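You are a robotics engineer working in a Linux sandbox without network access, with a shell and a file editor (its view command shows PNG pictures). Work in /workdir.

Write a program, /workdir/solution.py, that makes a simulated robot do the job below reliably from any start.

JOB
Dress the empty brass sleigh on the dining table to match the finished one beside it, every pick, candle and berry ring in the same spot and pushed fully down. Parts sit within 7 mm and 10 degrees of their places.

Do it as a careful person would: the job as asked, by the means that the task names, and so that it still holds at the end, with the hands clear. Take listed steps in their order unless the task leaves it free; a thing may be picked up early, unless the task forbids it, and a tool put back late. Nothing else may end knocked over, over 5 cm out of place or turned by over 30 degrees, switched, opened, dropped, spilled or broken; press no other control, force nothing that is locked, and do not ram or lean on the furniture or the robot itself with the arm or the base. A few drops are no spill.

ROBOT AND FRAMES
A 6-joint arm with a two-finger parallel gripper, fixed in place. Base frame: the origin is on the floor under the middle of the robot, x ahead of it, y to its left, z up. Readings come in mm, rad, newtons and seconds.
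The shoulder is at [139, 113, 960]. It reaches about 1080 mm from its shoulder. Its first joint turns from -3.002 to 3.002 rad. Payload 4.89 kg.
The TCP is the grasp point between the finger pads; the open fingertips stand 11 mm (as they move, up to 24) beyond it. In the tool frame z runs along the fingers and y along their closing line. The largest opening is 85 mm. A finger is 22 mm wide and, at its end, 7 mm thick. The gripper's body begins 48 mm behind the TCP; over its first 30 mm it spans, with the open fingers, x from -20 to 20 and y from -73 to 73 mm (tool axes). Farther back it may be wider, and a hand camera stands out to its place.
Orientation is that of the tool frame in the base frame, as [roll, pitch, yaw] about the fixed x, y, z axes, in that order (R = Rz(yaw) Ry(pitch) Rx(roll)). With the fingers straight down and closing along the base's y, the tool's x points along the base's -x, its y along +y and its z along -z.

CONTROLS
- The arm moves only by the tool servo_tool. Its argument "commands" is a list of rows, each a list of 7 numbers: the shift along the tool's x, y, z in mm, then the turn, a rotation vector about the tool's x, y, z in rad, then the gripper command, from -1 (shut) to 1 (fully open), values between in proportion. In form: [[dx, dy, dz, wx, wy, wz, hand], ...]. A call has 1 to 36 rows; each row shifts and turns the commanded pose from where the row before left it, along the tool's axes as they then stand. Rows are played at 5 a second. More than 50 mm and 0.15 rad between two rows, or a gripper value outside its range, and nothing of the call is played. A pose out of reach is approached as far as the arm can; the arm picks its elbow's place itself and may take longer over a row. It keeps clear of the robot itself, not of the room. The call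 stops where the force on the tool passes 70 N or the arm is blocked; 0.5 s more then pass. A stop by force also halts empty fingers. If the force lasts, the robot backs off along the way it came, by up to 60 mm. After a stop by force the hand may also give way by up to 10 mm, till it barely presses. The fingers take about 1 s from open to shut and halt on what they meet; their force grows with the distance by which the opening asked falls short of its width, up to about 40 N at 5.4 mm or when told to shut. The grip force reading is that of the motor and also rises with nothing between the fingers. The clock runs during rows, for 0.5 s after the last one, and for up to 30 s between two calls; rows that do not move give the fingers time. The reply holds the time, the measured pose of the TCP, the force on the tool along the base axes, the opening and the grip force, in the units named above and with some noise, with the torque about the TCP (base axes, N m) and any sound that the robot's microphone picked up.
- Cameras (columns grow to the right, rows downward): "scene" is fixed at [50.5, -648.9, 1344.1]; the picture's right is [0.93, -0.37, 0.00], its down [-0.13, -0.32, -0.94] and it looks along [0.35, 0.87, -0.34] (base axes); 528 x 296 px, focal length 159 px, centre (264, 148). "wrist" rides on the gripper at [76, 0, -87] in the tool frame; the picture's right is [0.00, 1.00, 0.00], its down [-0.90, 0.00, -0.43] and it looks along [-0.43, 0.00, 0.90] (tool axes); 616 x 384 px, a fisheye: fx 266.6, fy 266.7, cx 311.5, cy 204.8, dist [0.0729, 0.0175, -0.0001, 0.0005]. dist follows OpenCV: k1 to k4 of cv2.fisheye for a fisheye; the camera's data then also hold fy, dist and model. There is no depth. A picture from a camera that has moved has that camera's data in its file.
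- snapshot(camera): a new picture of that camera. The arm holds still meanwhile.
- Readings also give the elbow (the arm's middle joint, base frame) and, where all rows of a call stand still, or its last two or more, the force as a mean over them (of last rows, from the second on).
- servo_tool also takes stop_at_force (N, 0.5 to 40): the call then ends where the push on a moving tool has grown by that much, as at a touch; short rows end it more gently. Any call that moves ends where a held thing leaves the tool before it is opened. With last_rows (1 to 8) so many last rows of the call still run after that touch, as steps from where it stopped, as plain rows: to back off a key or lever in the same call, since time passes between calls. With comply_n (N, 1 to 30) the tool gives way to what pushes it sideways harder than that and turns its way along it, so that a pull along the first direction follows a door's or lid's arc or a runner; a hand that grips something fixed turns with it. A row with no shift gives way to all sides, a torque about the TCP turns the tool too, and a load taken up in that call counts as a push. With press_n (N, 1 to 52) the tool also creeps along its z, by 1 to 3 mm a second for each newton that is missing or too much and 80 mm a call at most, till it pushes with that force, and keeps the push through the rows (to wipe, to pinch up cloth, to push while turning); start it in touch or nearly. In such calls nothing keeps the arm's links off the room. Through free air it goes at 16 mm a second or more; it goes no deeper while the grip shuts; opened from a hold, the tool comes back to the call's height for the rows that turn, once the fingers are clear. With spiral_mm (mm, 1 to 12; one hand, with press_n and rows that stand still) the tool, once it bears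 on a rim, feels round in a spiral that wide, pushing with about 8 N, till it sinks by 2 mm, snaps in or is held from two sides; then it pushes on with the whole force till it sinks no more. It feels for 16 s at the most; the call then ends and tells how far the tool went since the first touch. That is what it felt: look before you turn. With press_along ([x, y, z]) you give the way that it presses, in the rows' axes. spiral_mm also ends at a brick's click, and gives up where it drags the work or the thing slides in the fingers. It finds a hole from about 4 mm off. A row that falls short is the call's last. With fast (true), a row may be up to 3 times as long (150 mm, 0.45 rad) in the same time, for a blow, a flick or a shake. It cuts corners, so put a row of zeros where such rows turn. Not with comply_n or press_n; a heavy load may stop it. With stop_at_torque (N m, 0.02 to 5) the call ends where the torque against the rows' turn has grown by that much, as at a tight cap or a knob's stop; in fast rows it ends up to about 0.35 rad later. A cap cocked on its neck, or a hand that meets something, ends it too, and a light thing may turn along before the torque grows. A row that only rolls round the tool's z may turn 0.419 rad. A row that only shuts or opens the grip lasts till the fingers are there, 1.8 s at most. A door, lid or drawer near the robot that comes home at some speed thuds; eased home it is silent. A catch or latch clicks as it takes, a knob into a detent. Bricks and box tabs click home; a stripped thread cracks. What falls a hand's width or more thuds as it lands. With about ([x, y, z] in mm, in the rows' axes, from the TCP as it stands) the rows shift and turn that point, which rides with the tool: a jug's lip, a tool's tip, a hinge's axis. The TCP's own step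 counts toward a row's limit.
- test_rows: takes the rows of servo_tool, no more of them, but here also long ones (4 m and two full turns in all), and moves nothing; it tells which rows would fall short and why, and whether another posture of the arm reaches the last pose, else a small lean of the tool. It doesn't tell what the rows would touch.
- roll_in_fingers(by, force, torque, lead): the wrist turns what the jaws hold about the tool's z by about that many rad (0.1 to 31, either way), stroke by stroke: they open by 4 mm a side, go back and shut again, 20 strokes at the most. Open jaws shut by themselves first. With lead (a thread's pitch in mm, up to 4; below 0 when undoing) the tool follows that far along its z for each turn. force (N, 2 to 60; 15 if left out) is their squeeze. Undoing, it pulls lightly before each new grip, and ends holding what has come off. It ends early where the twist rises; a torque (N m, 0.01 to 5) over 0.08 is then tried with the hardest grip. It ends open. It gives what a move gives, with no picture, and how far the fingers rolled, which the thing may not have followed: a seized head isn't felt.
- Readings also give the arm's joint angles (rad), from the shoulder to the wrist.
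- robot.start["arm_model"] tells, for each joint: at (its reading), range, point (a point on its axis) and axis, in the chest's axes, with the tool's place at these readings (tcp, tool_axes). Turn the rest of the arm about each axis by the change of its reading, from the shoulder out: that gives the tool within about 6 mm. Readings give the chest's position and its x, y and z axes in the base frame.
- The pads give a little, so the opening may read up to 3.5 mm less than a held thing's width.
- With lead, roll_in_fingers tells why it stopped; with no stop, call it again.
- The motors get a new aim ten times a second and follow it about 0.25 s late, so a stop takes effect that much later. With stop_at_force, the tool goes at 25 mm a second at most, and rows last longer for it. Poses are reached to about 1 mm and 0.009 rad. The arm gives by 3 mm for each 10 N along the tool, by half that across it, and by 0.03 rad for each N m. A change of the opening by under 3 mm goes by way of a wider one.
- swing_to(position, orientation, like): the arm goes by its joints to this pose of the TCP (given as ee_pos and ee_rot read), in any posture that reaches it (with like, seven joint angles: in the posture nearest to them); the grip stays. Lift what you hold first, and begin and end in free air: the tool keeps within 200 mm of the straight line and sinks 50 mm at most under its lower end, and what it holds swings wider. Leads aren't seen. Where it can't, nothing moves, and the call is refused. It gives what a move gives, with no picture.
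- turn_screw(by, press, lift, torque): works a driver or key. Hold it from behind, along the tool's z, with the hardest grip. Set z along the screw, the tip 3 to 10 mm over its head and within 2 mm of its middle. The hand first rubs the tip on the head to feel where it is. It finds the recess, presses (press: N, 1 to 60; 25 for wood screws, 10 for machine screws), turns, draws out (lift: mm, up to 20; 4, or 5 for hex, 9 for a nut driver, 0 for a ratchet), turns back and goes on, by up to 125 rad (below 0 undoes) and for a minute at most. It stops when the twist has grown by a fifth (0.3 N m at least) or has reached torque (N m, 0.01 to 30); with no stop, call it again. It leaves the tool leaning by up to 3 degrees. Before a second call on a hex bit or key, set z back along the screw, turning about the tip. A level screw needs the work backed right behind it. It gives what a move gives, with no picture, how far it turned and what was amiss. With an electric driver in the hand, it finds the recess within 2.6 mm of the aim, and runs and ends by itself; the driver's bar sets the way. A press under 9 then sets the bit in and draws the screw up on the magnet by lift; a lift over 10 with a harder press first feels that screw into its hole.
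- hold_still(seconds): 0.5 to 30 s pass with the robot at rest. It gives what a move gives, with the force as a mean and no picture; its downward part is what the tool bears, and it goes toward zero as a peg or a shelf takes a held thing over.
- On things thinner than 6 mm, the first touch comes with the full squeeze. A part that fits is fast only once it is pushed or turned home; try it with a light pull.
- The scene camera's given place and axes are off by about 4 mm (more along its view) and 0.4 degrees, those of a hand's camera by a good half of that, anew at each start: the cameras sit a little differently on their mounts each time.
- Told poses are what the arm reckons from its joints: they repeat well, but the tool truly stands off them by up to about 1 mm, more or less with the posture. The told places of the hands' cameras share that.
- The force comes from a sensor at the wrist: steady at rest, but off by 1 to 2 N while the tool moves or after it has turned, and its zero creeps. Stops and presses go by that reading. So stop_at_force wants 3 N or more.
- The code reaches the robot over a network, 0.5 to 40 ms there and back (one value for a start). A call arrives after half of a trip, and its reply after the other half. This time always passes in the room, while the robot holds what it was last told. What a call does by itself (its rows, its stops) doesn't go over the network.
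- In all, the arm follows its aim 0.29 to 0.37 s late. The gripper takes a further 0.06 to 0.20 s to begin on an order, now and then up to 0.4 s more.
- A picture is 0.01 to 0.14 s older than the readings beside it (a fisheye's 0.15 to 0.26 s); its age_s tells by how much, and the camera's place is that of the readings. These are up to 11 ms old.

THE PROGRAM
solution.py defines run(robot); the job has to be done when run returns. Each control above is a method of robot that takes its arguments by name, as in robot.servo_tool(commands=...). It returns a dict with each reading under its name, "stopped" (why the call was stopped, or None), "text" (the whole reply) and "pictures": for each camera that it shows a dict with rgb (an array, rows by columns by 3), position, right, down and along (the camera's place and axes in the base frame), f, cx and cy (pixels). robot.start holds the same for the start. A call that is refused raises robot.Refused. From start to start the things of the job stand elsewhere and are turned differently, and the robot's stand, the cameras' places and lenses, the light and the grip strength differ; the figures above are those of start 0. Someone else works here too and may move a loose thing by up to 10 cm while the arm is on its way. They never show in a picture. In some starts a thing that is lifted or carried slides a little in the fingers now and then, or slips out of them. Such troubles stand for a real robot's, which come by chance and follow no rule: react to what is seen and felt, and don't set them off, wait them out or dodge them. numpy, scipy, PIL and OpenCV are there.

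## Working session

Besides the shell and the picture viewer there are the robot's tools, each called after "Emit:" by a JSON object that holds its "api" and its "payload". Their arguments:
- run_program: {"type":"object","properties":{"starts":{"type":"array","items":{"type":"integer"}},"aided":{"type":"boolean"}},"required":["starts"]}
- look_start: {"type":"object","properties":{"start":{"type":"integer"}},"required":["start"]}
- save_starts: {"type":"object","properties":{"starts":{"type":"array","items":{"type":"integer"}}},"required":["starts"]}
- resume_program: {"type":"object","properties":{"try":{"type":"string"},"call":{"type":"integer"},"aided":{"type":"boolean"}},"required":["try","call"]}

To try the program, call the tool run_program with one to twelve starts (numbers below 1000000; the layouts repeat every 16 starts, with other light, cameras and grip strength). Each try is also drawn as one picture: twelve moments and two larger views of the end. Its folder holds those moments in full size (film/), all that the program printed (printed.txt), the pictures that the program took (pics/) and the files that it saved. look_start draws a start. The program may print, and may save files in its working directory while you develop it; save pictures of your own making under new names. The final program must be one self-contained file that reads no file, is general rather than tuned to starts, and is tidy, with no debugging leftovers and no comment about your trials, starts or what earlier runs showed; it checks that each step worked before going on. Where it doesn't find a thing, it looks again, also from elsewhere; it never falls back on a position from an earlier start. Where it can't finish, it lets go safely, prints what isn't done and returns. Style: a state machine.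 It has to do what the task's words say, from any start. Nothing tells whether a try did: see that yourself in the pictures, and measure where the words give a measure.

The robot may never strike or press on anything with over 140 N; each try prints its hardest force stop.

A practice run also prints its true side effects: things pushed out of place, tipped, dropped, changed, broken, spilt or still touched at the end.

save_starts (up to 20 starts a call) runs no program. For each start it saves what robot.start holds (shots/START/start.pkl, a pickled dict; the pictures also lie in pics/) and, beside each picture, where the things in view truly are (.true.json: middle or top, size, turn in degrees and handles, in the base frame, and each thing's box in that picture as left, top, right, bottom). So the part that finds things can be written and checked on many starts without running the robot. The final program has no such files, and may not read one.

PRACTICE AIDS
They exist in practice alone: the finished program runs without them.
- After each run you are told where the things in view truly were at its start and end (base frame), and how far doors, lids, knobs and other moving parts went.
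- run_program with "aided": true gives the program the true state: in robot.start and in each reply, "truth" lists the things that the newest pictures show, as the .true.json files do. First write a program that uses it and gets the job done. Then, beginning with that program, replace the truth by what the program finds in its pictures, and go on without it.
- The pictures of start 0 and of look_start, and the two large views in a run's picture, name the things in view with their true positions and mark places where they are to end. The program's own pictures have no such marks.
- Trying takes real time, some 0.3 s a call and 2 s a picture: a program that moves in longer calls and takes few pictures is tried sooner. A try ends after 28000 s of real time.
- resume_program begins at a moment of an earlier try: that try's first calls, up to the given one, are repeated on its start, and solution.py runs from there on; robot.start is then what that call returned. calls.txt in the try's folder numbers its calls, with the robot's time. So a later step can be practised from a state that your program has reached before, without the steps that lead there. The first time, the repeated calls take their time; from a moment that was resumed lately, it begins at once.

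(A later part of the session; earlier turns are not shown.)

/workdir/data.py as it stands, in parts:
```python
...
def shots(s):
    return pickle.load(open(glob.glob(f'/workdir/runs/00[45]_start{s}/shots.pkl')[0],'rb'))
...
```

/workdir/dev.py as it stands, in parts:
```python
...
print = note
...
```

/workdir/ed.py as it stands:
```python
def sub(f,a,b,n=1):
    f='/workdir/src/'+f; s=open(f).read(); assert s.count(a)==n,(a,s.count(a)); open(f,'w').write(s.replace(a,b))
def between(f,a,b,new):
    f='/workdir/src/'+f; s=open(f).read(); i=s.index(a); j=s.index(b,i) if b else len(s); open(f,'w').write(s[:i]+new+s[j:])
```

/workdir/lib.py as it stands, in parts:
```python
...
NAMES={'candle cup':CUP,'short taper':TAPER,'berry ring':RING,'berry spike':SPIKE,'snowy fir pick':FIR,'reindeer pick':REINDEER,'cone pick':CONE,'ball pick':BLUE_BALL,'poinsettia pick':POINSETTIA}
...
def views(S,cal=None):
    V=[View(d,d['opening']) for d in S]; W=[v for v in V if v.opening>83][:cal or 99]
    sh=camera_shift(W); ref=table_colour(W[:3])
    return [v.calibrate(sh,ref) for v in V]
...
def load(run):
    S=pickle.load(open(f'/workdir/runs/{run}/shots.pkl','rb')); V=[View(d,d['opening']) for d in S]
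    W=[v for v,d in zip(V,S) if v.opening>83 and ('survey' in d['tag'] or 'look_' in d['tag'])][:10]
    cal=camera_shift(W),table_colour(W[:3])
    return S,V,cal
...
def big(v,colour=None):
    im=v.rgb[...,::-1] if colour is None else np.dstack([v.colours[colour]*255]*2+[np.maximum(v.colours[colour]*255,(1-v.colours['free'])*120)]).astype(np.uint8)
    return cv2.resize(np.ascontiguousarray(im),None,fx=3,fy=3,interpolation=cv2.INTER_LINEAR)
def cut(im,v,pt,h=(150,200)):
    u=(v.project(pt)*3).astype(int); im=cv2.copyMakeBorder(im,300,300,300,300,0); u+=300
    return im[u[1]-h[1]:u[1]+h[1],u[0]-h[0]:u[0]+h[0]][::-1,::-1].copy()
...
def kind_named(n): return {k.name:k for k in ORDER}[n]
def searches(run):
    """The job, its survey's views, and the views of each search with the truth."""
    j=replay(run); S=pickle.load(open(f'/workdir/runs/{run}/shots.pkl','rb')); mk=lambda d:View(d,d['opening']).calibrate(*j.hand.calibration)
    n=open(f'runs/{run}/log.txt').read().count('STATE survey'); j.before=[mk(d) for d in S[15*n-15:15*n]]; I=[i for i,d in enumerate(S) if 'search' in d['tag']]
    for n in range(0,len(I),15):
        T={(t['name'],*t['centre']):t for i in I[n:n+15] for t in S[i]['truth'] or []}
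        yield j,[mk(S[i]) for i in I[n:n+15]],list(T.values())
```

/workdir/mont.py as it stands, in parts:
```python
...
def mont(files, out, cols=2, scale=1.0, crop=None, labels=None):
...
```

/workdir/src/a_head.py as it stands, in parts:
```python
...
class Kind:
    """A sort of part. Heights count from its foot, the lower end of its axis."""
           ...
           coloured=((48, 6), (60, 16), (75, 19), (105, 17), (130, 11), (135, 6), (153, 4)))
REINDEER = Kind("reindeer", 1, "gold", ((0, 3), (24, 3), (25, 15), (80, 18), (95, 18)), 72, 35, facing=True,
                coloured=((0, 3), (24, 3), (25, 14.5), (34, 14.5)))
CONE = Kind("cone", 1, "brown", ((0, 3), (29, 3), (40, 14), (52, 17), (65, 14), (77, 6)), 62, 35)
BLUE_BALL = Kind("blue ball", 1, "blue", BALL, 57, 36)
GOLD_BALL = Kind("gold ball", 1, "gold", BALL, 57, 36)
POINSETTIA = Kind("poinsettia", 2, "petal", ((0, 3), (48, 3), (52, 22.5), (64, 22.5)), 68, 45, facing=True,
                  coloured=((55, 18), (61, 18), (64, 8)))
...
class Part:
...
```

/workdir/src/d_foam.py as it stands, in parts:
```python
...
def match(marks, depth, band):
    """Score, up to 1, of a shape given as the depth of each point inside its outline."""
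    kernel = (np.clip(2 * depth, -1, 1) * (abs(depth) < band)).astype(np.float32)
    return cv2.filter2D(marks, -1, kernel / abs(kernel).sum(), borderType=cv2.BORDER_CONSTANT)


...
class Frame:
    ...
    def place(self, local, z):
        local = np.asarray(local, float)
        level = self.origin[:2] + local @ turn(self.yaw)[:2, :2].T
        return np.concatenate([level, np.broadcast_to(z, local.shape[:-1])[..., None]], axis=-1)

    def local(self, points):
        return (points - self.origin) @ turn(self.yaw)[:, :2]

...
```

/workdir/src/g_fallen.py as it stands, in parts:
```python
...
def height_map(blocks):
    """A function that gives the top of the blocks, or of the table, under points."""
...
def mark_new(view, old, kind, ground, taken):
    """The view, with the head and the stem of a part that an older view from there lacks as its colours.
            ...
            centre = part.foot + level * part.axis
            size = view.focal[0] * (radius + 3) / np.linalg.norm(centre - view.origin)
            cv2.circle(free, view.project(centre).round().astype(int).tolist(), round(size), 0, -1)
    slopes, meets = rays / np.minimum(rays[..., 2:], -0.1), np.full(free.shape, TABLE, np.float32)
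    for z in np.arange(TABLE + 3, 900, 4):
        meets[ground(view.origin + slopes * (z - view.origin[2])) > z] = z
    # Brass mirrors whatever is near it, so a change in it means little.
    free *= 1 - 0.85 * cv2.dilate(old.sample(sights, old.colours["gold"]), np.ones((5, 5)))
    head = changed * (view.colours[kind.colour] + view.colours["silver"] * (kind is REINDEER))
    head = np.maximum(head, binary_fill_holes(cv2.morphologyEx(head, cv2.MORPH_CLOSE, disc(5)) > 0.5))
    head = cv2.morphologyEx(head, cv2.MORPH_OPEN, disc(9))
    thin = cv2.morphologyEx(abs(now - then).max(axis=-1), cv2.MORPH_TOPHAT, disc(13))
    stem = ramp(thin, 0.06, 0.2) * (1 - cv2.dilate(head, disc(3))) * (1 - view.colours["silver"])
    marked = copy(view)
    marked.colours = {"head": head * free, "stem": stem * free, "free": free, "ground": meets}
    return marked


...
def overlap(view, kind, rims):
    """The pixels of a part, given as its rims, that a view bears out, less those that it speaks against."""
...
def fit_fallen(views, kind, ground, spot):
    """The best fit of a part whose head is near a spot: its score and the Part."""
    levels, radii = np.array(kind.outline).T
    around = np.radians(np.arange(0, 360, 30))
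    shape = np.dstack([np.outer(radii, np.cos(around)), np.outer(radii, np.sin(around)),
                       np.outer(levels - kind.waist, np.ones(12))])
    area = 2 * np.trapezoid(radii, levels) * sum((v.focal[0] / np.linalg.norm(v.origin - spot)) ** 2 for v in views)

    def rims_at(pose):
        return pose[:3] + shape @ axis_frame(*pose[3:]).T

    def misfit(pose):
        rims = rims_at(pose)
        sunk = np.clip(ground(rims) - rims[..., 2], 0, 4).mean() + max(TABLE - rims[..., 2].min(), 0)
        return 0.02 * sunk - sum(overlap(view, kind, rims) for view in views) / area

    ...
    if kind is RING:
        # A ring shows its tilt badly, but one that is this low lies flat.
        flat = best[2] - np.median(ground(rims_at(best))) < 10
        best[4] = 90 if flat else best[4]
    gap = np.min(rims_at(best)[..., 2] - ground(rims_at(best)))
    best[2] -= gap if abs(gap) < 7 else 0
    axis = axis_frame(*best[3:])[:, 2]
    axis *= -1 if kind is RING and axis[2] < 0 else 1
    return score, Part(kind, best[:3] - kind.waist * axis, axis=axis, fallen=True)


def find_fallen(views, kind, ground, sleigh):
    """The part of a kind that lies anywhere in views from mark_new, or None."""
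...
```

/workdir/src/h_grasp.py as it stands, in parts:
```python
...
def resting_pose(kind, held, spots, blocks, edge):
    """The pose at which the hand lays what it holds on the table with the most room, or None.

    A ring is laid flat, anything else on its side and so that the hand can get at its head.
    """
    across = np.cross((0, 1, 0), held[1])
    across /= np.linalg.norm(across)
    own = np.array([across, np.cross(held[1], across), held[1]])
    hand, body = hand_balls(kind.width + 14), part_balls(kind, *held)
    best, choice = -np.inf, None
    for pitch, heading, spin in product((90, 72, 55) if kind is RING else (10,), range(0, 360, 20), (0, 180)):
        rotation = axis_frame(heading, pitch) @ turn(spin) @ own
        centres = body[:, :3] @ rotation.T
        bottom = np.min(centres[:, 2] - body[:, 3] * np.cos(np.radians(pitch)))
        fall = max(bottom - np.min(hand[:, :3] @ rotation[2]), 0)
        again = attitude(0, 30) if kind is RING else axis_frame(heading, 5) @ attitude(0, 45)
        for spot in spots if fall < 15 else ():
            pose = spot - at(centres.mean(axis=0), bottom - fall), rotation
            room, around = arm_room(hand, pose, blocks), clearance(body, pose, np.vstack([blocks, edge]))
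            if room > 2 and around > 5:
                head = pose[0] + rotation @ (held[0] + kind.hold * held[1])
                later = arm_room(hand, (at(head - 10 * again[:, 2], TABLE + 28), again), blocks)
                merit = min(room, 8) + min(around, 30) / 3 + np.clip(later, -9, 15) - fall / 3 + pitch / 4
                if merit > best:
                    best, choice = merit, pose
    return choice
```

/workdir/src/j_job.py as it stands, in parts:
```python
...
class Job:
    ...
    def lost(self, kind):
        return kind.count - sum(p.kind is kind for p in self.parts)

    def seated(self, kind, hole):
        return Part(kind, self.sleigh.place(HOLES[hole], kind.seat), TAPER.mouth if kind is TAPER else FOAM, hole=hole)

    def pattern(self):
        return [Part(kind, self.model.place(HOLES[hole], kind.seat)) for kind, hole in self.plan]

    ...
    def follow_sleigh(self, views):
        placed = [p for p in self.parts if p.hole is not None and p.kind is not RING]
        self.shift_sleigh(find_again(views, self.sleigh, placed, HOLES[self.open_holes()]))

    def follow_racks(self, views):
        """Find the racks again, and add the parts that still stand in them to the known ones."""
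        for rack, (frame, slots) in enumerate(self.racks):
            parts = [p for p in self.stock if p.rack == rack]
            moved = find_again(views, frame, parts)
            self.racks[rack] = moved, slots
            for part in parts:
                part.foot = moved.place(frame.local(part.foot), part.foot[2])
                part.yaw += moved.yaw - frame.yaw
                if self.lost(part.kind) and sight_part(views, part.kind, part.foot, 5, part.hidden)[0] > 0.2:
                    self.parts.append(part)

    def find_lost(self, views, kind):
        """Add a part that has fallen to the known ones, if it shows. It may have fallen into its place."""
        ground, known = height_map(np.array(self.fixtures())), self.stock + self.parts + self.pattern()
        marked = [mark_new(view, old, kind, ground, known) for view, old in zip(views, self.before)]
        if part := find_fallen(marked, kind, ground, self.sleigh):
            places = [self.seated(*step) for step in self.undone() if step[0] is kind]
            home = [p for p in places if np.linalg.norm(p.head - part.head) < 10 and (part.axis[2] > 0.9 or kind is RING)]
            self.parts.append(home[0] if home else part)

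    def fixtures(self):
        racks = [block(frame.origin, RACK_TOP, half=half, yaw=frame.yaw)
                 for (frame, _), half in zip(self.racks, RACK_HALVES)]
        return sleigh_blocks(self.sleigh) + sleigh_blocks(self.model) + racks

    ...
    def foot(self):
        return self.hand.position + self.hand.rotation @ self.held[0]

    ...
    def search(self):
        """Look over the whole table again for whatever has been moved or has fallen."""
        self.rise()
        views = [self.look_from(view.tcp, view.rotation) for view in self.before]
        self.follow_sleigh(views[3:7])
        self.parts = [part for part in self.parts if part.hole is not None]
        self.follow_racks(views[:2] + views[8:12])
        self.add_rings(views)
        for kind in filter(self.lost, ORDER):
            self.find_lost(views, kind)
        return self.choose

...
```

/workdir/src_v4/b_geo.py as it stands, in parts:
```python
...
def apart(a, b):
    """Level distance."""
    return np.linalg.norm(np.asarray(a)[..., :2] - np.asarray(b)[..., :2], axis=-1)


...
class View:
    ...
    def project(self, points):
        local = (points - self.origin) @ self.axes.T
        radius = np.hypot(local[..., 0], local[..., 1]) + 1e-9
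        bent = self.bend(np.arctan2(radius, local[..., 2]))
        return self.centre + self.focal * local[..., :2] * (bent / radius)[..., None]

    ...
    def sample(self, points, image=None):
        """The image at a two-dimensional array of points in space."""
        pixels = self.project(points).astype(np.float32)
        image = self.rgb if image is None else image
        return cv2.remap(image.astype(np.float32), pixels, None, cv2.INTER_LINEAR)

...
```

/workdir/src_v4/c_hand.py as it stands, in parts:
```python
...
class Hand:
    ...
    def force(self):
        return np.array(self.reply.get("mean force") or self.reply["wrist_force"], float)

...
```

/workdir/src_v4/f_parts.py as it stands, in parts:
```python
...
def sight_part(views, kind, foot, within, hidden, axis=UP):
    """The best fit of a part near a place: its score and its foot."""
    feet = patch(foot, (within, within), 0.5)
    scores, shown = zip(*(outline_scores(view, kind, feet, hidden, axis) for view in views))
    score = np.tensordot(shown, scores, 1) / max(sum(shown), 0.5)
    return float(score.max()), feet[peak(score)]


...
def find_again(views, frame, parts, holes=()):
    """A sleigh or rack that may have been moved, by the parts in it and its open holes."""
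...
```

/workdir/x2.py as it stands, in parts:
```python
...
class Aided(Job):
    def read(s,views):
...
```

Emit:
{"api": "run_program", "payload": {"starts": [1,2,4,6], "aided": true}}

```text
start 1: the program ran to its end; ended at 1291 s after 829 calls; force stops 0; side effects: none; picture: runs/021_start1/film.png
truly, at the start (base frame, mm): brass sleigh middle [783.0, -339.0, 822.0], turned -91.0 degrees; poinsettia pick middle [650.0, 67.0, 797.0], turned -90.0 degrees; poinsettia pick middle [651.0, -13.0, 797.0], turned -90.0 degrees; berry spike middle [726.0, 102.0, 835.0], turned -90.0 degrees; berry spike middle [727.0, -48.0, 835.0], turned -90.0 degrees; snowy fir pick middle [801.0, 102.0, 842.0], turned -90.0 degrees; short taper middle [726.0, 28.0, 819.0], turned -90.0 degrees; short taper middle [801.0, 28.0, 819.0], turned -90.0 degrees; snowy fir pick middle [802.0, -48.0, 842.0], turned -90.0 degrees; candle cup middle [671.0, -211.0, 790.0], turned -95.0 degrees; candle cup middle [666.0, -277.0, 790.0], turned -95.0 degrees; cone pick middle [660.0, -344.0, 804.0], turned -95.0 degrees; ball pick middle [654.0, -411.0, 800.0], turned -95.0 degrees; ball pick middle [648.0, -478.0, 800.0], turned -95.0 degrees; reindeer pick middle [642.0, -546.0, 813.0], turned -95.0 degrees; berry ring middle [621.0, -630.0, 765.0], turned 79.0 degrees
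truly, at the end (base frame, mm): brass sleigh middle [783.0, -339.0, 822.0], turned -91.0 degrees; poinsettia pick middle [758.0, -215.0, 830.0], turned -91.0 degrees; poinsettia pick middle [755.0, -359.0, 830.0], turned -91.0 degrees; berry spike middle [812.0, -312.0, 868.0], turned -136.0 degrees; berry spike middle [813.0, -361.0, 868.0], turned -107.0 degrees; snowy fir pick middle [904.0, -160.0, 781.0], turned -119.0 degrees; short taper middle [809.0, -408.0, 881.0], turned -105.0 degrees; short taper middle [813.0, -264.0, 881.0], turned -102.0 degrees; snowy fir pick middle [807.0, -459.0, 874.0], turned -166.0 degrees; candle cup middle [813.0, -264.0, 822.0], turned -104.0 degrees; candle cup middle [810.0, -409.0, 822.0], turned -96.0 degrees; cone pick middle [756.0, -312.0, 836.0], turned -93.0 degrees; ball pick middle [757.0, -264.0, 832.0], turned -34.0 degrees; ball pick middle [754.0, -407.0, 832.0], turned -148.0 degrees; reindeer pick middle [753.0, -457.0, 846.0], turned -91.0 degrees; berry ring middle [808.0, -408.0, 852.0], turned 98.0 degrees
done [('fir', 11)] drop:taper sear drop:spike sear retr:spike lay_ sear retr:spike prob stra drop:fir sear sear sear sear prob sear sear sear misses 3 t 1290.6

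start 2: the program ran to its end; ended at 1854 s after 1181 calls; force stops 0; side effects: sl cone on the floor; sl gold on the floor; picture: runs/021_start2/film.png
truly, at the start (base frame, mm): brass sleigh middle [916.0, -199.0, 822.0], turned -82.0 degrees; poinsettia pick middle [764.0, 161.0, 797.0], turned -77.0 degrees; poinsettia pick middle [782.0, 83.0, 797.0], turned -77.0 degrees; berry spike middle [830.0, 212.0, 835.0], turned -77.0 degrees; berry spike middle [863.0, 66.0, 835.0], turned -77.0 degrees; snowy fir pick middle [903.0, 229.0, 842.0], turned -77.0 degrees; short taper middle [846.0, 139.0, 819.0], turned -77.0 degrees; short taper middle [919.0, 156.0, 819.0], turned -77.0 degrees; snowy fir pick middle [937.0, 83.0, 842.0], turned -77.0 degrees; candle cup middle [789.0, -18.0, 790.0], turned -95.0 degrees; candle cup middle [783.0, -85.0, 790.0], turned -95.0 degrees; cone pick middle [778.0, -152.0, 804.0], turned -95.0 degrees; ball pick middle [772.0, -219.0, 800.0], turned -95.0 degrees; ball pick middle [766.0, -285.0, 800.0], turned -95.0 degrees; reindeer pick middle [760.0, -354.0, 813.0], turned -95.0 degrees; berry ring middle [795.0, -433.0, 765.0], turned -174.0 degrees
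truly, at the end (base frame, mm): brass sleigh middle [912.0, -179.0, 822.0], turned -85.0 degrees; poinsettia pick middle [886.0, -203.0, 830.0], turned -84.0 degrees; poinsettia pick middle [950.0, -192.0, 837.0], turned -115.0 degrees; berry spike middle [939.0, -151.0, 868.0], turned -113.0 degrees; berry spike middle [944.0, -199.0, 868.0], turned -100.0 degrees; snowy fir pick middle [930.0, -56.0, 874.0], turned -59.0 degrees; short taper middle [946.0, -246.0, 881.0], turned -108.0 degrees; short taper middle [930.0, -103.0, 881.0], turned -92.0 degrees; snowy fir pick middle [950.0, -293.0, 874.0], turned -146.0 degrees; candle cup middle [932.0, -102.0, 823.0], turned -104.0 degrees; candle cup middle [946.0, -245.0, 822.0], turned -133.0 degrees; ball pick middle [877.0, -107.0, 832.0], turned -78.0 degrees; reindeer pick middle [895.0, -299.0, 846.0], turned -88.0 degrees; berry ring middle [930.0, -103.0, 852.0], turned 170.0 degrees; berry ring middle [945.0, -246.0, 852.0], turned -53.0 degrees; pick rail middle [774.0, -185.0, 772.0], turned -95.0 degrees
done [('cone', 3), ('gold ball', 1), ('poinsettia', 5)] drop:cone sear sear sear sear drop: ball sear sear sear sear sear sear sear sear drop:ettia sear retr:ettia retr:ettia retr:ettia retr:ettia retr:ettia retr:ettia retr:ettia retr:ettia retr:ettia retr:ettia retr:ettia retr:ettia sear sear sear sear sear sear sear retr:ettia retr:ettia retr:ettia retr:ettia misses 0 t 1854.4

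start 4: the program ran to its end; ended at 1194 s after 793 calls; force stops 0; side effects: none; picture: runs/021_start4/film.png
truly, at the start (base frame, mm): brass sleigh middle [756.0, -258.0, 822.0], turned -91.0 degrees; poinsettia pick middle [650.0, 117.0, 797.0], turned -98.0 degrees; poinsettia pick middle [639.0, 38.0, 797.0], turned -98.0 degrees; berry spike middle [729.0, 141.0, 835.0], turned -98.0 degrees; berry spike middle [709.0, -7.0, 835.0], turned -98.0 degrees; snowy fir pick middle [804.0, 131.0, 842.0], turned -98.0 degrees; short taper middle [719.0, 68.0, 819.0], turned -98.0 degrees; short taper middle [793.0, 58.0, 819.0], turned -98.0 degrees; snowy fir pick middle [784.0, -18.0, 842.0], turned -98.0 degrees; candle cup middle [652.0, -99.0, 790.0], turned -90.0 degrees; candle cup middle [652.0, -166.0, 790.0], turned -90.0 degrees; cone pick middle [652.0, -233.0, 804.0], turned -90.0 degrees; ball pick middle [652.0, -300.0, 800.0], turned -90.0 degrees; ball pick middle [653.0, -367.0, 800.0], turned -90.0 degrees; reindeer pick middle [653.0, -435.0, 813.0], turned -90.0 degrees; berry ring middle [671.0, -511.0, 765.0], turned -59.0 degrees
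truly, at the end (base frame, mm): brass sleigh middle [756.0, -258.0, 822.0], turned -91.0 degrees; poinsettia pick middle [728.0, -279.0, 830.0], turned -88.0 degrees; poinsettia pick middle [627.0, -51.0, 792.0], turned 98.0 degrees; berry spike middle [787.0, -234.0, 868.0], turned -138.0 degrees; berry spike middle [784.0, -280.0, 868.0], turned -127.0 degrees; snowy fir pick middle [789.0, -138.0, 874.0], turned -83.0 degrees; short taper middle [783.0, -329.0, 881.0], turned -150.0 degrees; short taper middle [785.0, -185.0, 881.0], turned -155.0 degrees; snowy fir pick middle [780.0, -378.0, 874.0], turned 175.0 degrees; candle cup middle [786.0, -184.0, 822.0], turned -105.0 degrees; candle cup middle [783.0, -328.0, 822.0], turned -90.0 degrees; cone pick middle [729.0, -231.0, 836.0], turned -91.0 degrees; ball pick middle [731.0, -183.0, 832.0], turned -13.0 degrees; ball pick middle [726.0, -327.0, 832.0], turned -147.0 degrees; reindeer pick middle [726.0, -376.0, 845.0], turned -93.0 degrees; berry ring middle [785.0, -185.0, 852.0], turned -81.0 degrees
done [('poinsettia', 5)] drop: ring sear retr: ring lay_ sear drop: ball sear drop:ettia sear sear sear sear sear sear sear misses 0 t 1193.7

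start 6: the program ran to its end; ended at 2571 s after 1538 calls; force stops 0; side effects: sl gold on the floor; picture: runs/021_start6/film.png
truly, at the start (base frame, mm): brass sleigh middle [810.0, -288.0, 822.0], turned -86.0 degrees; poinsettia pick middle [675.0, 61.0, 797.0], turned -79.0 degrees; poinsettia pick middle [690.0, -18.0, 797.0], turned -79.0 degrees; berry spike middle [744.0, 108.0, 835.0], turned -79.0 degrees; berry spike middle [771.0, -39.0, 835.0], turned -79.0 degrees; snowy fir pick middle [818.0, 122.0, 842.0], turned -79.0 degrees; short taper middle [756.0, 35.0, 819.0], turned -79.0 degrees; short taper middle [830.0, 49.0, 819.0], turned -79.0 degrees; snowy fir pick middle [845.0, -25.0, 842.0], turned -79.0 degrees; candle cup middle [652.0, -126.0, 790.0], turned -85.0 degrees; candle cup middle [658.0, -193.0, 790.0], turned -85.0 degrees; cone pick middle [665.0, -260.0, 804.0], turned -85.0 degrees; ball pick middle [671.0, -326.0, 800.0], turned -85.0 degrees; ball pick middle [677.0, -393.0, 800.0], turned -85.0 degrees; reindeer pick middle [684.0, -462.0, 813.0], turned -85.0 degrees; berry ring middle [708.0, -537.0, 765.0], turned -88.0 degrees
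truly, at the end (base frame, mm): brass sleigh middle [810.0, -288.0, 822.0], turned -86.0 degrees; poinsettia pick middle [773.0, -168.0, 830.0], turned -86.0 degrees; poinsettia pick middle [784.0, -311.0, 830.0], turned -58.0 degrees; berry spike middle [836.0, -259.0, 868.0], turned -115.0 degrees; berry spike middle [842.0, -309.0, 868.0], turned -102.0 degrees; snowy fir pick middle [829.0, -162.0, 875.0], turned 59.0 degrees; short taper middle [843.0, -355.0, 881.0], turned -108.0 degrees; short taper middle [831.0, -213.0, 881.0], turned -100.0 degrees; snowy fir pick middle [847.0, -403.0, 874.0], turned -147.0 degrees; candle cup middle [833.0, -212.0, 823.0], turned -93.0 degrees; candle cup middle [843.0, -355.0, 822.0], turned -87.0 degrees; cone pick middle [781.0, -264.0, 836.0], turned -80.0 degrees; ball pick middle [777.0, -216.0, 832.0], turned -4.0 degrees; ball pick middle [339.0, -437.0, 13.0], turned -83.0 degrees; reindeer pick middle [791.0, -408.0, 846.0], turned -86.0 degrees; berry ring middle [831.0, -213.0, 852.0], turned -105.0 degrees
done [('gold ball', 1)] sear drop:fir sear retr:fir lay_ sear retr:fir lay_ sear retr:fir lay_ sear retr:fir lay_ sear retr:fir lay_ sear retr:fir lay_ sear retr:fir lay_ sear drop: ball sear drop: ball sear sear sear sear sear sear sear sear sear retr:fir lay_ sear retr:fir prob stra sear sear sear sear misses 1 t 2570.7
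```

```bash
cd /workdir && for r in 021_start6; do echo == $r; grep "^INJECT\|^TRUE\|^grasps\|^resting\|^Trouble" runs/$r/log.txt | sed 's/np.False_/F/g; s/np.True_/T/g; s/False/F/g; s/resting_pose resting_pose/rest/' | awk '!seen[$0]++' | cut -c1-210 | head -24; done; echo; grep "^fit_fallen" runs/021_start1/log.txt | grep fir | head -4; grep "^fit_fallen" runs/021_start4/log.txt | grep poins | head -4;  grep "^INJECT\|^TRUE\|^grasps\|^resting\|^Trouble" runs/021_start2/log.txt | sed 's/np.False_/F/g; s/np.True_/T/g; s/False/F/g; s/resting_pose resting_pose/rest/' | awk '!seen[$0]++' | cut -c1-210 | head
```

```text
== 021_start6
INJECT fir [819.3, 64.7, 1018.8] 5 16
TRUE [('snowy fir pick', [821.0, 19.0, 808.0], 90)] fit [822.84, 22.45, 808.15] 82.91
grasps retrieve 14 [(75, F), (90, F), (75, F), (90, F), (60, F), (105, F)] [820.93, -44.12, 824.22] [0.0, 0.14, -0.99] [1.0, -0.03, 0.0] [0, 0, 8]
rest [645.05, -554.64, 800.37] [0.02, -0.09, -1.0] axis [-0.17, 0.97, 0.17]
rest [645.05, -554.47, 800.56] [0.02, -0.09, -1.0] axis [-0.17, 0.97, 0.17]
TRUE [('snowy fir pick', [657.0, -617.0, 779.0], 90)] fit [658.07, -622.63, 780.05] 84.49
grasps retrieve 13 [(90, F), (75, F), (90, F), (60, F), (75, F), (60, F)] [649.95, -583.42, 791.95] [-0.02, 0.09, -1.0] [0.98, 0.2, 0.0] [0, 0, 8]
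rest [649.69, -580.94, 795.94] [-0.03, 0.17, -0.98] axis [-0.17, 0.97, 0.17]
rest [650.13, -580.95, 796.08] [-0.03, 0.17, -0.98] axis [-0.17, 0.97, 0.17]
TRUE [('snowy fir pick', [656.0, -616.0, 779.0], 90)] fit [656.02, -619.27, 780.05] 85.02
grasps retrieve 14 [(75, F), (90, F), (90, F), (75, F), (60, F), (60, F)] [652.81, -602.24, 789.32] [0.03, -0.17, -0.98] [0.98, 0.18, -0.0] [0, 0, 8]
rest [653.6, -603.13, 791.69] [0.02, -0.09, -1.0] axis [-0.17, 0.97, 0.17]
rest [653.35, -603.25, 791.16] [0.02, -0.09, -1.0] axis [-0.17, 0.97, 0.17]
TRUE [('snowy fir pick', [656.0, -614.0, 780.0], 90)] fit [656.32, -619.66, 780.05] 84.49
grasps retrieve 14 [(90, F), (75, F), (60, F), (90, F), (75, F), (60, F)] [648.78, -580.34, 791.95] [-0.02, 0.09, -1.0] [-0.98, -0.19, 0.0] [0, 0, 8]
rest [649.46, -582.14, 796.29] [-0.03, 0.17, -0.99] axis [-0.17, 0.97, 0.17]
TRUE [('snowy fir pick', [654.0, -613.0, 780.0], 90)] fit [655.09, -617.96, 780.06] 85.5
grasps retrieve 14 [(75, F), (75, F), (90, F), (60, F), (90, F), (60, F)] [651.82, -600.86, 789.18] [0.03, -0.18, -0.98] [0.98, 0.19, -0.0] [0, 0, 8]
rest [653.57, -603.14, 791.31] [0.02, -0.09, -1.0] axis [-0.17, 0.97, 0.17]
TRUE [('snowy fir pick', [655.0, -615.0, 780.0], 90)] fit [655.53, -620.74, 780.05] 84.93
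grasps retrieve 14 [(60, F), (60, F), (75, F), (45, F), (90, F), (90, F)] [649.33, -588.57, 789.92] [0.08, -0.41, -0.91] [-0.98, -0.19, 0.0] [0, 0, 8]
rest [650.94, -588.03, 793.58] [0.06, -0.34, -0.94] axis [-0.17, 0.97, 0.17]
rest [650.3, -588.32, 793.25] [0.06, -0.34, -0.94] axis [-0.17, 0.97, 0.17]
TRUE [('snowy fir pick', [654.0, -613.0, 779.0], 90)] fit [654.18, -618.01, 780.05] 84.13

fit_fallen find_fallen fir 0.14 head [914.47, -168.01, 780.85] axis [0.86, -0.51, -0.05]
fit_fallen find_fallen fir 0.06 head [908.42, -181.34, 795.91] axis [0.88, 0.05, -0.47]
fit_fallen find_fallen fir 0.09 head [913.76, -169.84, 780.82] axis [0.84, -0.53, -0.05]
fit_fallen find_fallen fir 0.14 head [913.63, -170.01, 780.27] axis [0.84, -0.54, -0.02]
INJECT cone [806.0, -158.2, 906.0] 2 7
INJECT gold ball [767.3, -284.3, 946.4] 3 14
INJECT poinsettia [852.6, -105.0, 959.0] 10 17
TRUE [('poinsettia pick', [953.0, -194.0, 838.0], 73)] fit [947.68, -172.33, 859.09] 133.79
grasps retrieve 4 [(120, F), (120, F), (105, F), (135, F)] [945.22, -187.97, 862.1] [0.21, 0.23, -0.95] [0.98, -0.12, 0.19] [-8, 0, 20]
rest None
Trouble: there is no room to take the poinsettia.
grasps retrieve 4 [(120, F), (120, F), (105, F), (135, F)] [945.22, -187.97, 862.1] [0.21, 0.23, -0.95] [-0.98, 0.12, -0.19] [8, 0, 20]
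TRUE [('poinsettia pick', [953.0, -194.0, 837.0], 73)] fit [947.68, -172.33, 859.09] 133.79
grasps retrieve 0 []
```

```bash
cd /workdir && python3 - <<'E'
import pickle
S=pickle.load(open('runs/021_start2/shots.pkl','rb')); last=None
for i,d in enumerate(S):
    for t in d['truth'] or []:
        if t['name']=='brass sleigh':
            c=(t['centre'][:2],t['yaw'])
            if last is None or abs(c[0][1]-last[0][1])>2 or abs(c[0][0]-last[0][0])>2: print(i,d['tag'],d['call'],c); last=c
E
```

```text
0 look_from<look_round 5 ([916.0, -199.0], -82.0)
174 locate<g 555 ([917.0, -192.0], -82.0)
175 look_from<search 565 ([917.0, -189.0], -83.0)
207 look_from<search 651 ([915.0, -185.0], -83.0)
342 look_from<search 1010 ([913.0, -181.0], -84.0)
```

```bash
cd /workdir && python3 - <<'E'
import re
L=open('runs/021_start2/log.txt').read().split('\n')
def show(a,b):
    on=False
    for l in L:
        m=re.match(r'  # (\d+) ',l)
        if m: on=a<=int(m[1])<=b
        if on and not l.startswith('  pic'): print(re.sub(r" T \[[^]]*\]|\['mean force.*",'',l)[:175])
show(538,566)
E
```

```text
  # 539 look_from<search t 801.9 [817.6, 39.1, 1010.5] [-3.138, 0.341, -2.791] F [-0.5, -0.6, 0.1] w 85.2 0.0  
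  # 541 look_from<search t 804.0 [776.1, -114.8, 980.5] [3.14, 0.345, -3.142] F [-0.1, 1.3, 1.0] w 85.2 0.1  
  # 543 look_from<search t 805.8 [776.1, -254.3, 979.9] [3.135, 0.262, -3.14] F [-0.1, 0.2, 1.3] w 85.2 0.0  
  # 545 look_from<search t 808.5 [755.6, -520.8, 981.7] [-3.133, 0.53, 2.793] F [0.4, 1.6, 1.6] w 85.2 0.0  
  # 547 look_from<search t 810.4 [715.6, -620.1, 941.1] [-3.138, 0.522, -3.138] F [0.4, 0.6, 0.6] w 85.2 0.0  
  # 549 look_from<search t 812.9 [766.4, -633.5, 984.2] [-3.137, 0.337, -3.138] F [0.1, 0.4, 0.8] w 85.2 0.1  
find_rings add_rings []
STATE locate gold ball 1 tries 0
  # 551 travel<locate t 826.1 [767.6, -633.7, 914.7] [-3.14, 0.328, -3.138] F [-0.3, 0.4, 1.2] w 85.2 0.1  
  # 552 travel<locate t 828.5 [870.7, -338.8, 915.1] [3.141, 0.613, -2.995] F [0.2, 0.7, 0.3] w 85.2 0.1  
  # 553 travel<locate t 832.3 [872.0, -339.0, 867.8] [3.14, 0.613, -2.995] F [-0.2, 0.1, 0.0] w 85.2 0.1  
  # 554 grip<locate t 834.1 [871.5, -341.3, 870.6] [-3.131, 0.614, -3.0] F [-0.5, -5.0, 3.8] w 53.2 3.0  
sight_part locate gold ball 0.41 [878.37, -339.7, 765.3] off 6.52
STATE grasp gold ball 1 tries 0
  # 556 take<grasp t 835.0 [877.4, -339.2, 868.9] [-3.136, 0.611, -3.004] F [-1.4, -5.4, 0.8] w 53.2 3.2  
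  # 557 take<grasp t 836.0 [878.5, -339.1, 866.7] [-3.134, 0.613, -3.004] F [1.1, -4.0, -2.2] w 52.9 2.1 stopped in row 3: the force on the tool changed by as much as was aske
  # 558 grip<let_go t 837.3 [878.5, -339.1, 866.9] [3.142, 0.616, -3.004] F [-1.1, -4.6, -0.9] w 52.9 2.2  
  # 559 let_go<take t 838.9 [878.2, -337.4, 897.5] [3.14, 0.616, -3.0] F [0.1, 0.0, 0.0] w 52.0 0.1  
STATE search gold ball 1 tries 0
  # 560 travel<rise t 840.1 [878.3, -337.1, 998.8] [3.138, 0.616, -3.002] F [0.1, 0.1, -0.6] w 52.0 0.1  
  # 561 travel<rise t 842.1 [640.3, -337.9, 1001.4] [-3.136, 0.264, -3.138] F [0.0, -0.2, 0.9] w 52.0 0.1  
  # 562 travel<rise t 843.7 [640.5, -337.1, 1100.3] [3.138, 0.256, -3.142] F [0.0, 0.1, 0.6] w 52.0 0.1  
  # 563 grip<rise t 845.5 [640.5, -337.1, 1100.3] [3.138, 0.256, -3.142] F [-0.2, 0.3, 0.8] w 85.2 0.0  
  # 564 look_from<search t 848.3 [641.6, -50.8, 1079.0] [3.142, 0.258, 3.14] F [-0.5, 0.4, 0.3] w 85.2 0.1  
  # 566 look_from<search t 851.0 [639.5, -299.3, 1082.0] [-3.138, 0.267, -3.142] F [-0.3, 0.0, 0.8] w 85.2 0.1  
```

```bash
cd /workdir && python3 - <<'E'
from ed import *
J='j_job.py'
between(J,'    def follow_racks','    def find_lost','''    def follow_racks(self, views):
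        """Find a rack again by the parts that should be in it, while they are enough to go by."""
        for rack, (frame, slots) in enumerate(self.racks):
            parts = [p for p in self.parts if p.rack == rack and p is not self.part]
            moved = find_again(views, frame, parts) if len(parts) > 2 else frame
            self.racks[rack] = moved, slots
            for part in self.stock:
                if part.rack == rack:
                    part.foot = moved.place(frame.local(part.foot), part.foot[2])
                    part.yaw += moved.yaw - frame.yaw

''')
sub(J,'''        self.follow_sleigh(views[3:7])
        self.parts = [part for part in self.parts if part.hole is not None]
        self.follow_racks(views[:2] + views[8:12])
''','''        of_racks = views[:2] + views[8:12]
        self.follow_sleigh(views[3:7])
        self.follow_racks(of_racks)
        self.parts = [part for part in self.parts if part.hole is not None]
        for part in self.stock:
            if part.rack is not None and self.lost(part.kind):
                if sight_part(of_racks, part.kind, part.foot, 5, part.hidden)[0] > 0.2:
                    self.parts.append(part)
''')
sub('h_grasp.py','range(0, 360, 20), (0, 180)','range(0, 360, 10), (0, 180)')
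E
grep -A12 "^INJECT gold" runs/021_start6/log.txt | sed -e 's/ T \[[^]]*\]//' | cut -c1-140 | head -8; grep -B12 -m2 "gold ball has slipped" runs/021_start6/log.txt | tail -13| sed -e 's/ T \[[^]]*\]//' | cut -c1-140
cat > t42.py <<'E'
from lib import *
import sys
run,n,kind=sys.argv[1],int(sys.argv[2]),kind_named(sys.argv[3]); c=np.array(eval(sys.argv[4]),float)
j,V,T=list(searches(run))[n]; j.parts=[]
for k,hole in j.plan:
    s=j.seated(k,hole)
    if any(NAMES.get(t['name']) is (BLUE_BALL if k is GOLD_BALL else k) and apart(t['centre'],s.foot)<6 and t.get('tilt',0)<8 for t in T): j.parts.append(s)
ground, known = height_map(np.array(j.fixtures())), j.stock + j.parts + j.pattern()
M=[mark_new(a,b,kind,ground,known) for a,b in zip(V,j.before)]
I=sorted(range(15),key=lambda i:np.linalg.norm(V[i].project(c)-(308,192))+np.linalg.norm(V[i].origin-c))[:6]
ims=[cut(big(V[i]),V[i],c,(110,110)) for i in I]+[cut(big(M[i],'head'),V[i],c,(110,110)) for i in I]
mont(ims,'v/a.png',6,1.0); print([ (t['name'],t['centre'],t['tilt']) for t in T if t.get('tilt',0)>8]); p=find_fallen(M,kind,ground,j.sleigh); print(p and (p.head,p.axis))
E
python3 t42.py 021_start4 4 poinsettia 627,-51,792
```

```text
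INJECT gold ball [678.0, -391.8, 945.9] 3 14
  # 826 _drop t 1449.8 [677.9, -392.0, 966.4] [3.14, 0.517, 3.06] F [-0.1, -0.4, -0.8] w 43.9 0.0  
STATE dropped gold ball 1 tries 0
The gold ball has slipped out.
  # 827 grip<let_go t 1451.0 [678.0, -392.0, 966.5] [3.14, 0.517, 3.06] F [-0.6, -0.2, -0.6] w 42.4 0.1  ['mean force: [-0.33, -0.37, -0.7]'
  # 828 let_go<dropped t 1452.7 [678.3, -392.1, 996.5] [3.14, 0.515, 3.06] F [0.4, 0.0, -1.1] w 42.4 0.0  
STATE search gold ball 1 tries 0
  # 829 travel<rise t 1453.6 [678.3, -392.0, 999.3] [3.14, 0.515, 3.06] F [-0.2, 0.5, -0.8] w 42.4 0.1  
STATE grasp gold ball 1 tries 0
  # 819 take<grasp t 1439.1 [677.7, -393.2, 869.4] [3.138, 0.523, 3.06] F [-0.1, 0.1, 0.5] w 51.6 0.2  
  # 820 take<grasp t 1442.0 [677.9, -393.0, 822.6] [3.138, 0.523, 3.06] F [0.3, -0.2, -0.1] w 51.6 0.1  
  pic 236 take<grasp
sight_part take gold ball 0.44 [677.86, -392.39, 765.3] off 0.5
  # 822 grip<close t 1443.9 [677.9, -393.0, 822.6] [3.138, 0.523, 3.06] F [0.0, -0.2, 0.0] w 35.5 24.8  ['mean force: [0.13, -0.05, 0.08]']
  # 823 grasp<g t 1445.5 [677.7, -392.8, 854.1] [3.138, 0.523, 3.06] F [0.1, -0.6, -1.3] w 35.5 25.4  
  # 824 _drop t 1447.7 [678.0, -391.8, 945.9] [3.14, 0.517, 3.06] F [-0.1, -0.2, -1.0] w 43.9 0.0  ['heard: thud']
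  # 825 grip<_drop t 1448.9 [678.0, -391.8, 945.9] [3.14, 0.517, 3.06] F [-0.3, -0.4, -0.7] w 43.9 0.0  ['mean force: [-0.21, -0.14, -0.73]'
INJECT gold ball [678.0, -391.8, 945.9] 3 14
  # 826 _drop t 1449.8 [677.9, -392.0, 966.4] [3.14, 0.517, 3.06] F [-0.1, -0.4, -0.8] w 43.9 0.0  
STATE dropped gold ball 1 tries 0
The gold ball has slipped out.
[('poinsettia pick', [627.0, -51.0, 792.0], 180)]
None
```

View /workdir/v/a.png

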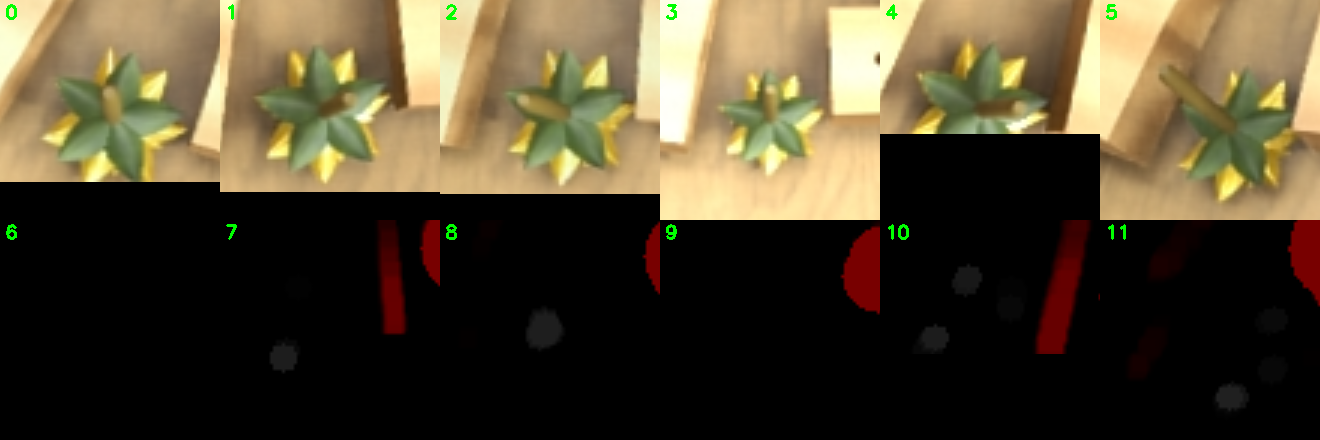

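```bash
cd /workdir && python3 - <<'E'
from ed import *
sub('g_fallen.py','''    head = changed * (view.colours[kind.colour] + view.colours["silver"] * (kind is REINDEER))
''','''    head = changed * view.colours[kind.colour]
    if other := {REINDEER: "silver", POINSETTIA: "wreath"}.get(kind):
        head += changed * view.colours[other] * (1 - old.sample(sights, old.colours[other]))
''')
E
python3 t42.py 021_start4 4 poinsettia 627,-51,792; cp v/a.png v/b.png;  python3 t42.py 020_start3 2 reindeer 796,-353,773; python3 - <<'E'
import cv2,numpy as np
cv2.imwrite('/workdir/v/a.png',cv2.resize(np.vstack([cv2.imread('/workdir/v/b.png')[220:],cv2.imread('/workdir/v/a.png')]),None,fx=.8,fy=.8))
E
```

```text
[('poinsettia pick', [627.0, -51.0, 792.0], 180)]
(array([626.89, -56.38, 768.04]), array([-0.  , -0.09, -1.  ]))
[('snowy fir pick', [1060.0, -328.0, 782.0], 96), ('candle cup', [854.0, -218.0, 835.0], 90), ('reindeer pick', [794.0, -344.0, 773.0], 99)]
(array([1038.34, -298.94,  781.52]), array([-0.64,  0.76,  0.11]))
```

View /workdir/v/a.png

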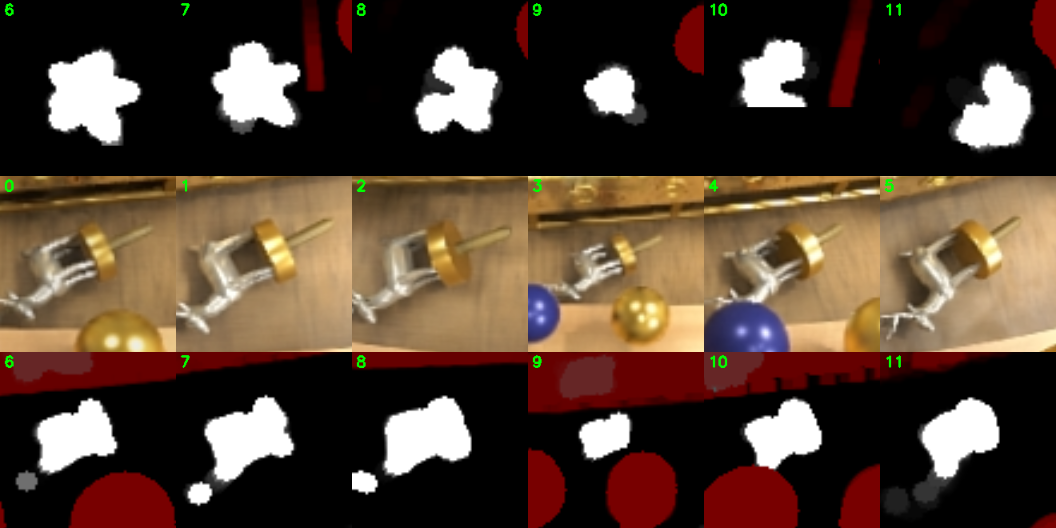

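```bash
cd /workdir && python3 - <<'E'
from ed import *
G='g_fallen.py'
sub('a_head.py','''CONE = Kind("cone"''','''REINDEER_BODY = Kind("reindeer's body", 0, "silver", ((0, 3), (24, 3), (25, 14), (64, 14)), 0, 0)
CONE = Kind("cone"''')
sub(G,'''    levels, radii = np.array(kind.outline).T
''','''    form = REINDEER_BODY if kind is REINDEER else kind
    levels, radii = np.array(form.outline).T
''')
sub(G,'np.outer(levels - kind.waist, np.ones(12))','np.outer(levels - form.waist, np.ones(12))')
sub(G,'overlap(view, kind, rims) for view in views','overlap(view, form, rims) for view in views')
sub(G,'Part(kind, best[:3] - kind.waist * axis','Part(kind, best[:3] - form.waist * axis')
sub('a_head.py','((0, 3), (24, 3), (25, 15), (80, 18), (95, 18)), 72, 35','((0, 3), (24, 3), (25, 15), (60, 18), (95, 17)), 72, 35')
E
cat >> t42.py <<'E'
print(fit_fallen([M[i] for i in I],kind,ground,c))
E
python3 t42.py 020_start3 2 reindeer 796,-353,773 | tail -2 | sed 's/Kind(.*None)//; s/kind=.*foot/foot/' | cut -c1-250; ./mk.sh dev.py x3.py x7.py
```

```text
(array([ 803.18, -364.08,  774.4 ]), array([ 0.39, -0.91, -0.13]))
(np.float64(0.5119309326446204), Part(foot=array([ 779.29, -309.52,  781.81]), hidden=760.0, yaw=0.0, axis=array([ 0.4 , -0.91, -0.12]), rack=None, hole=None, fallen=True))
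```

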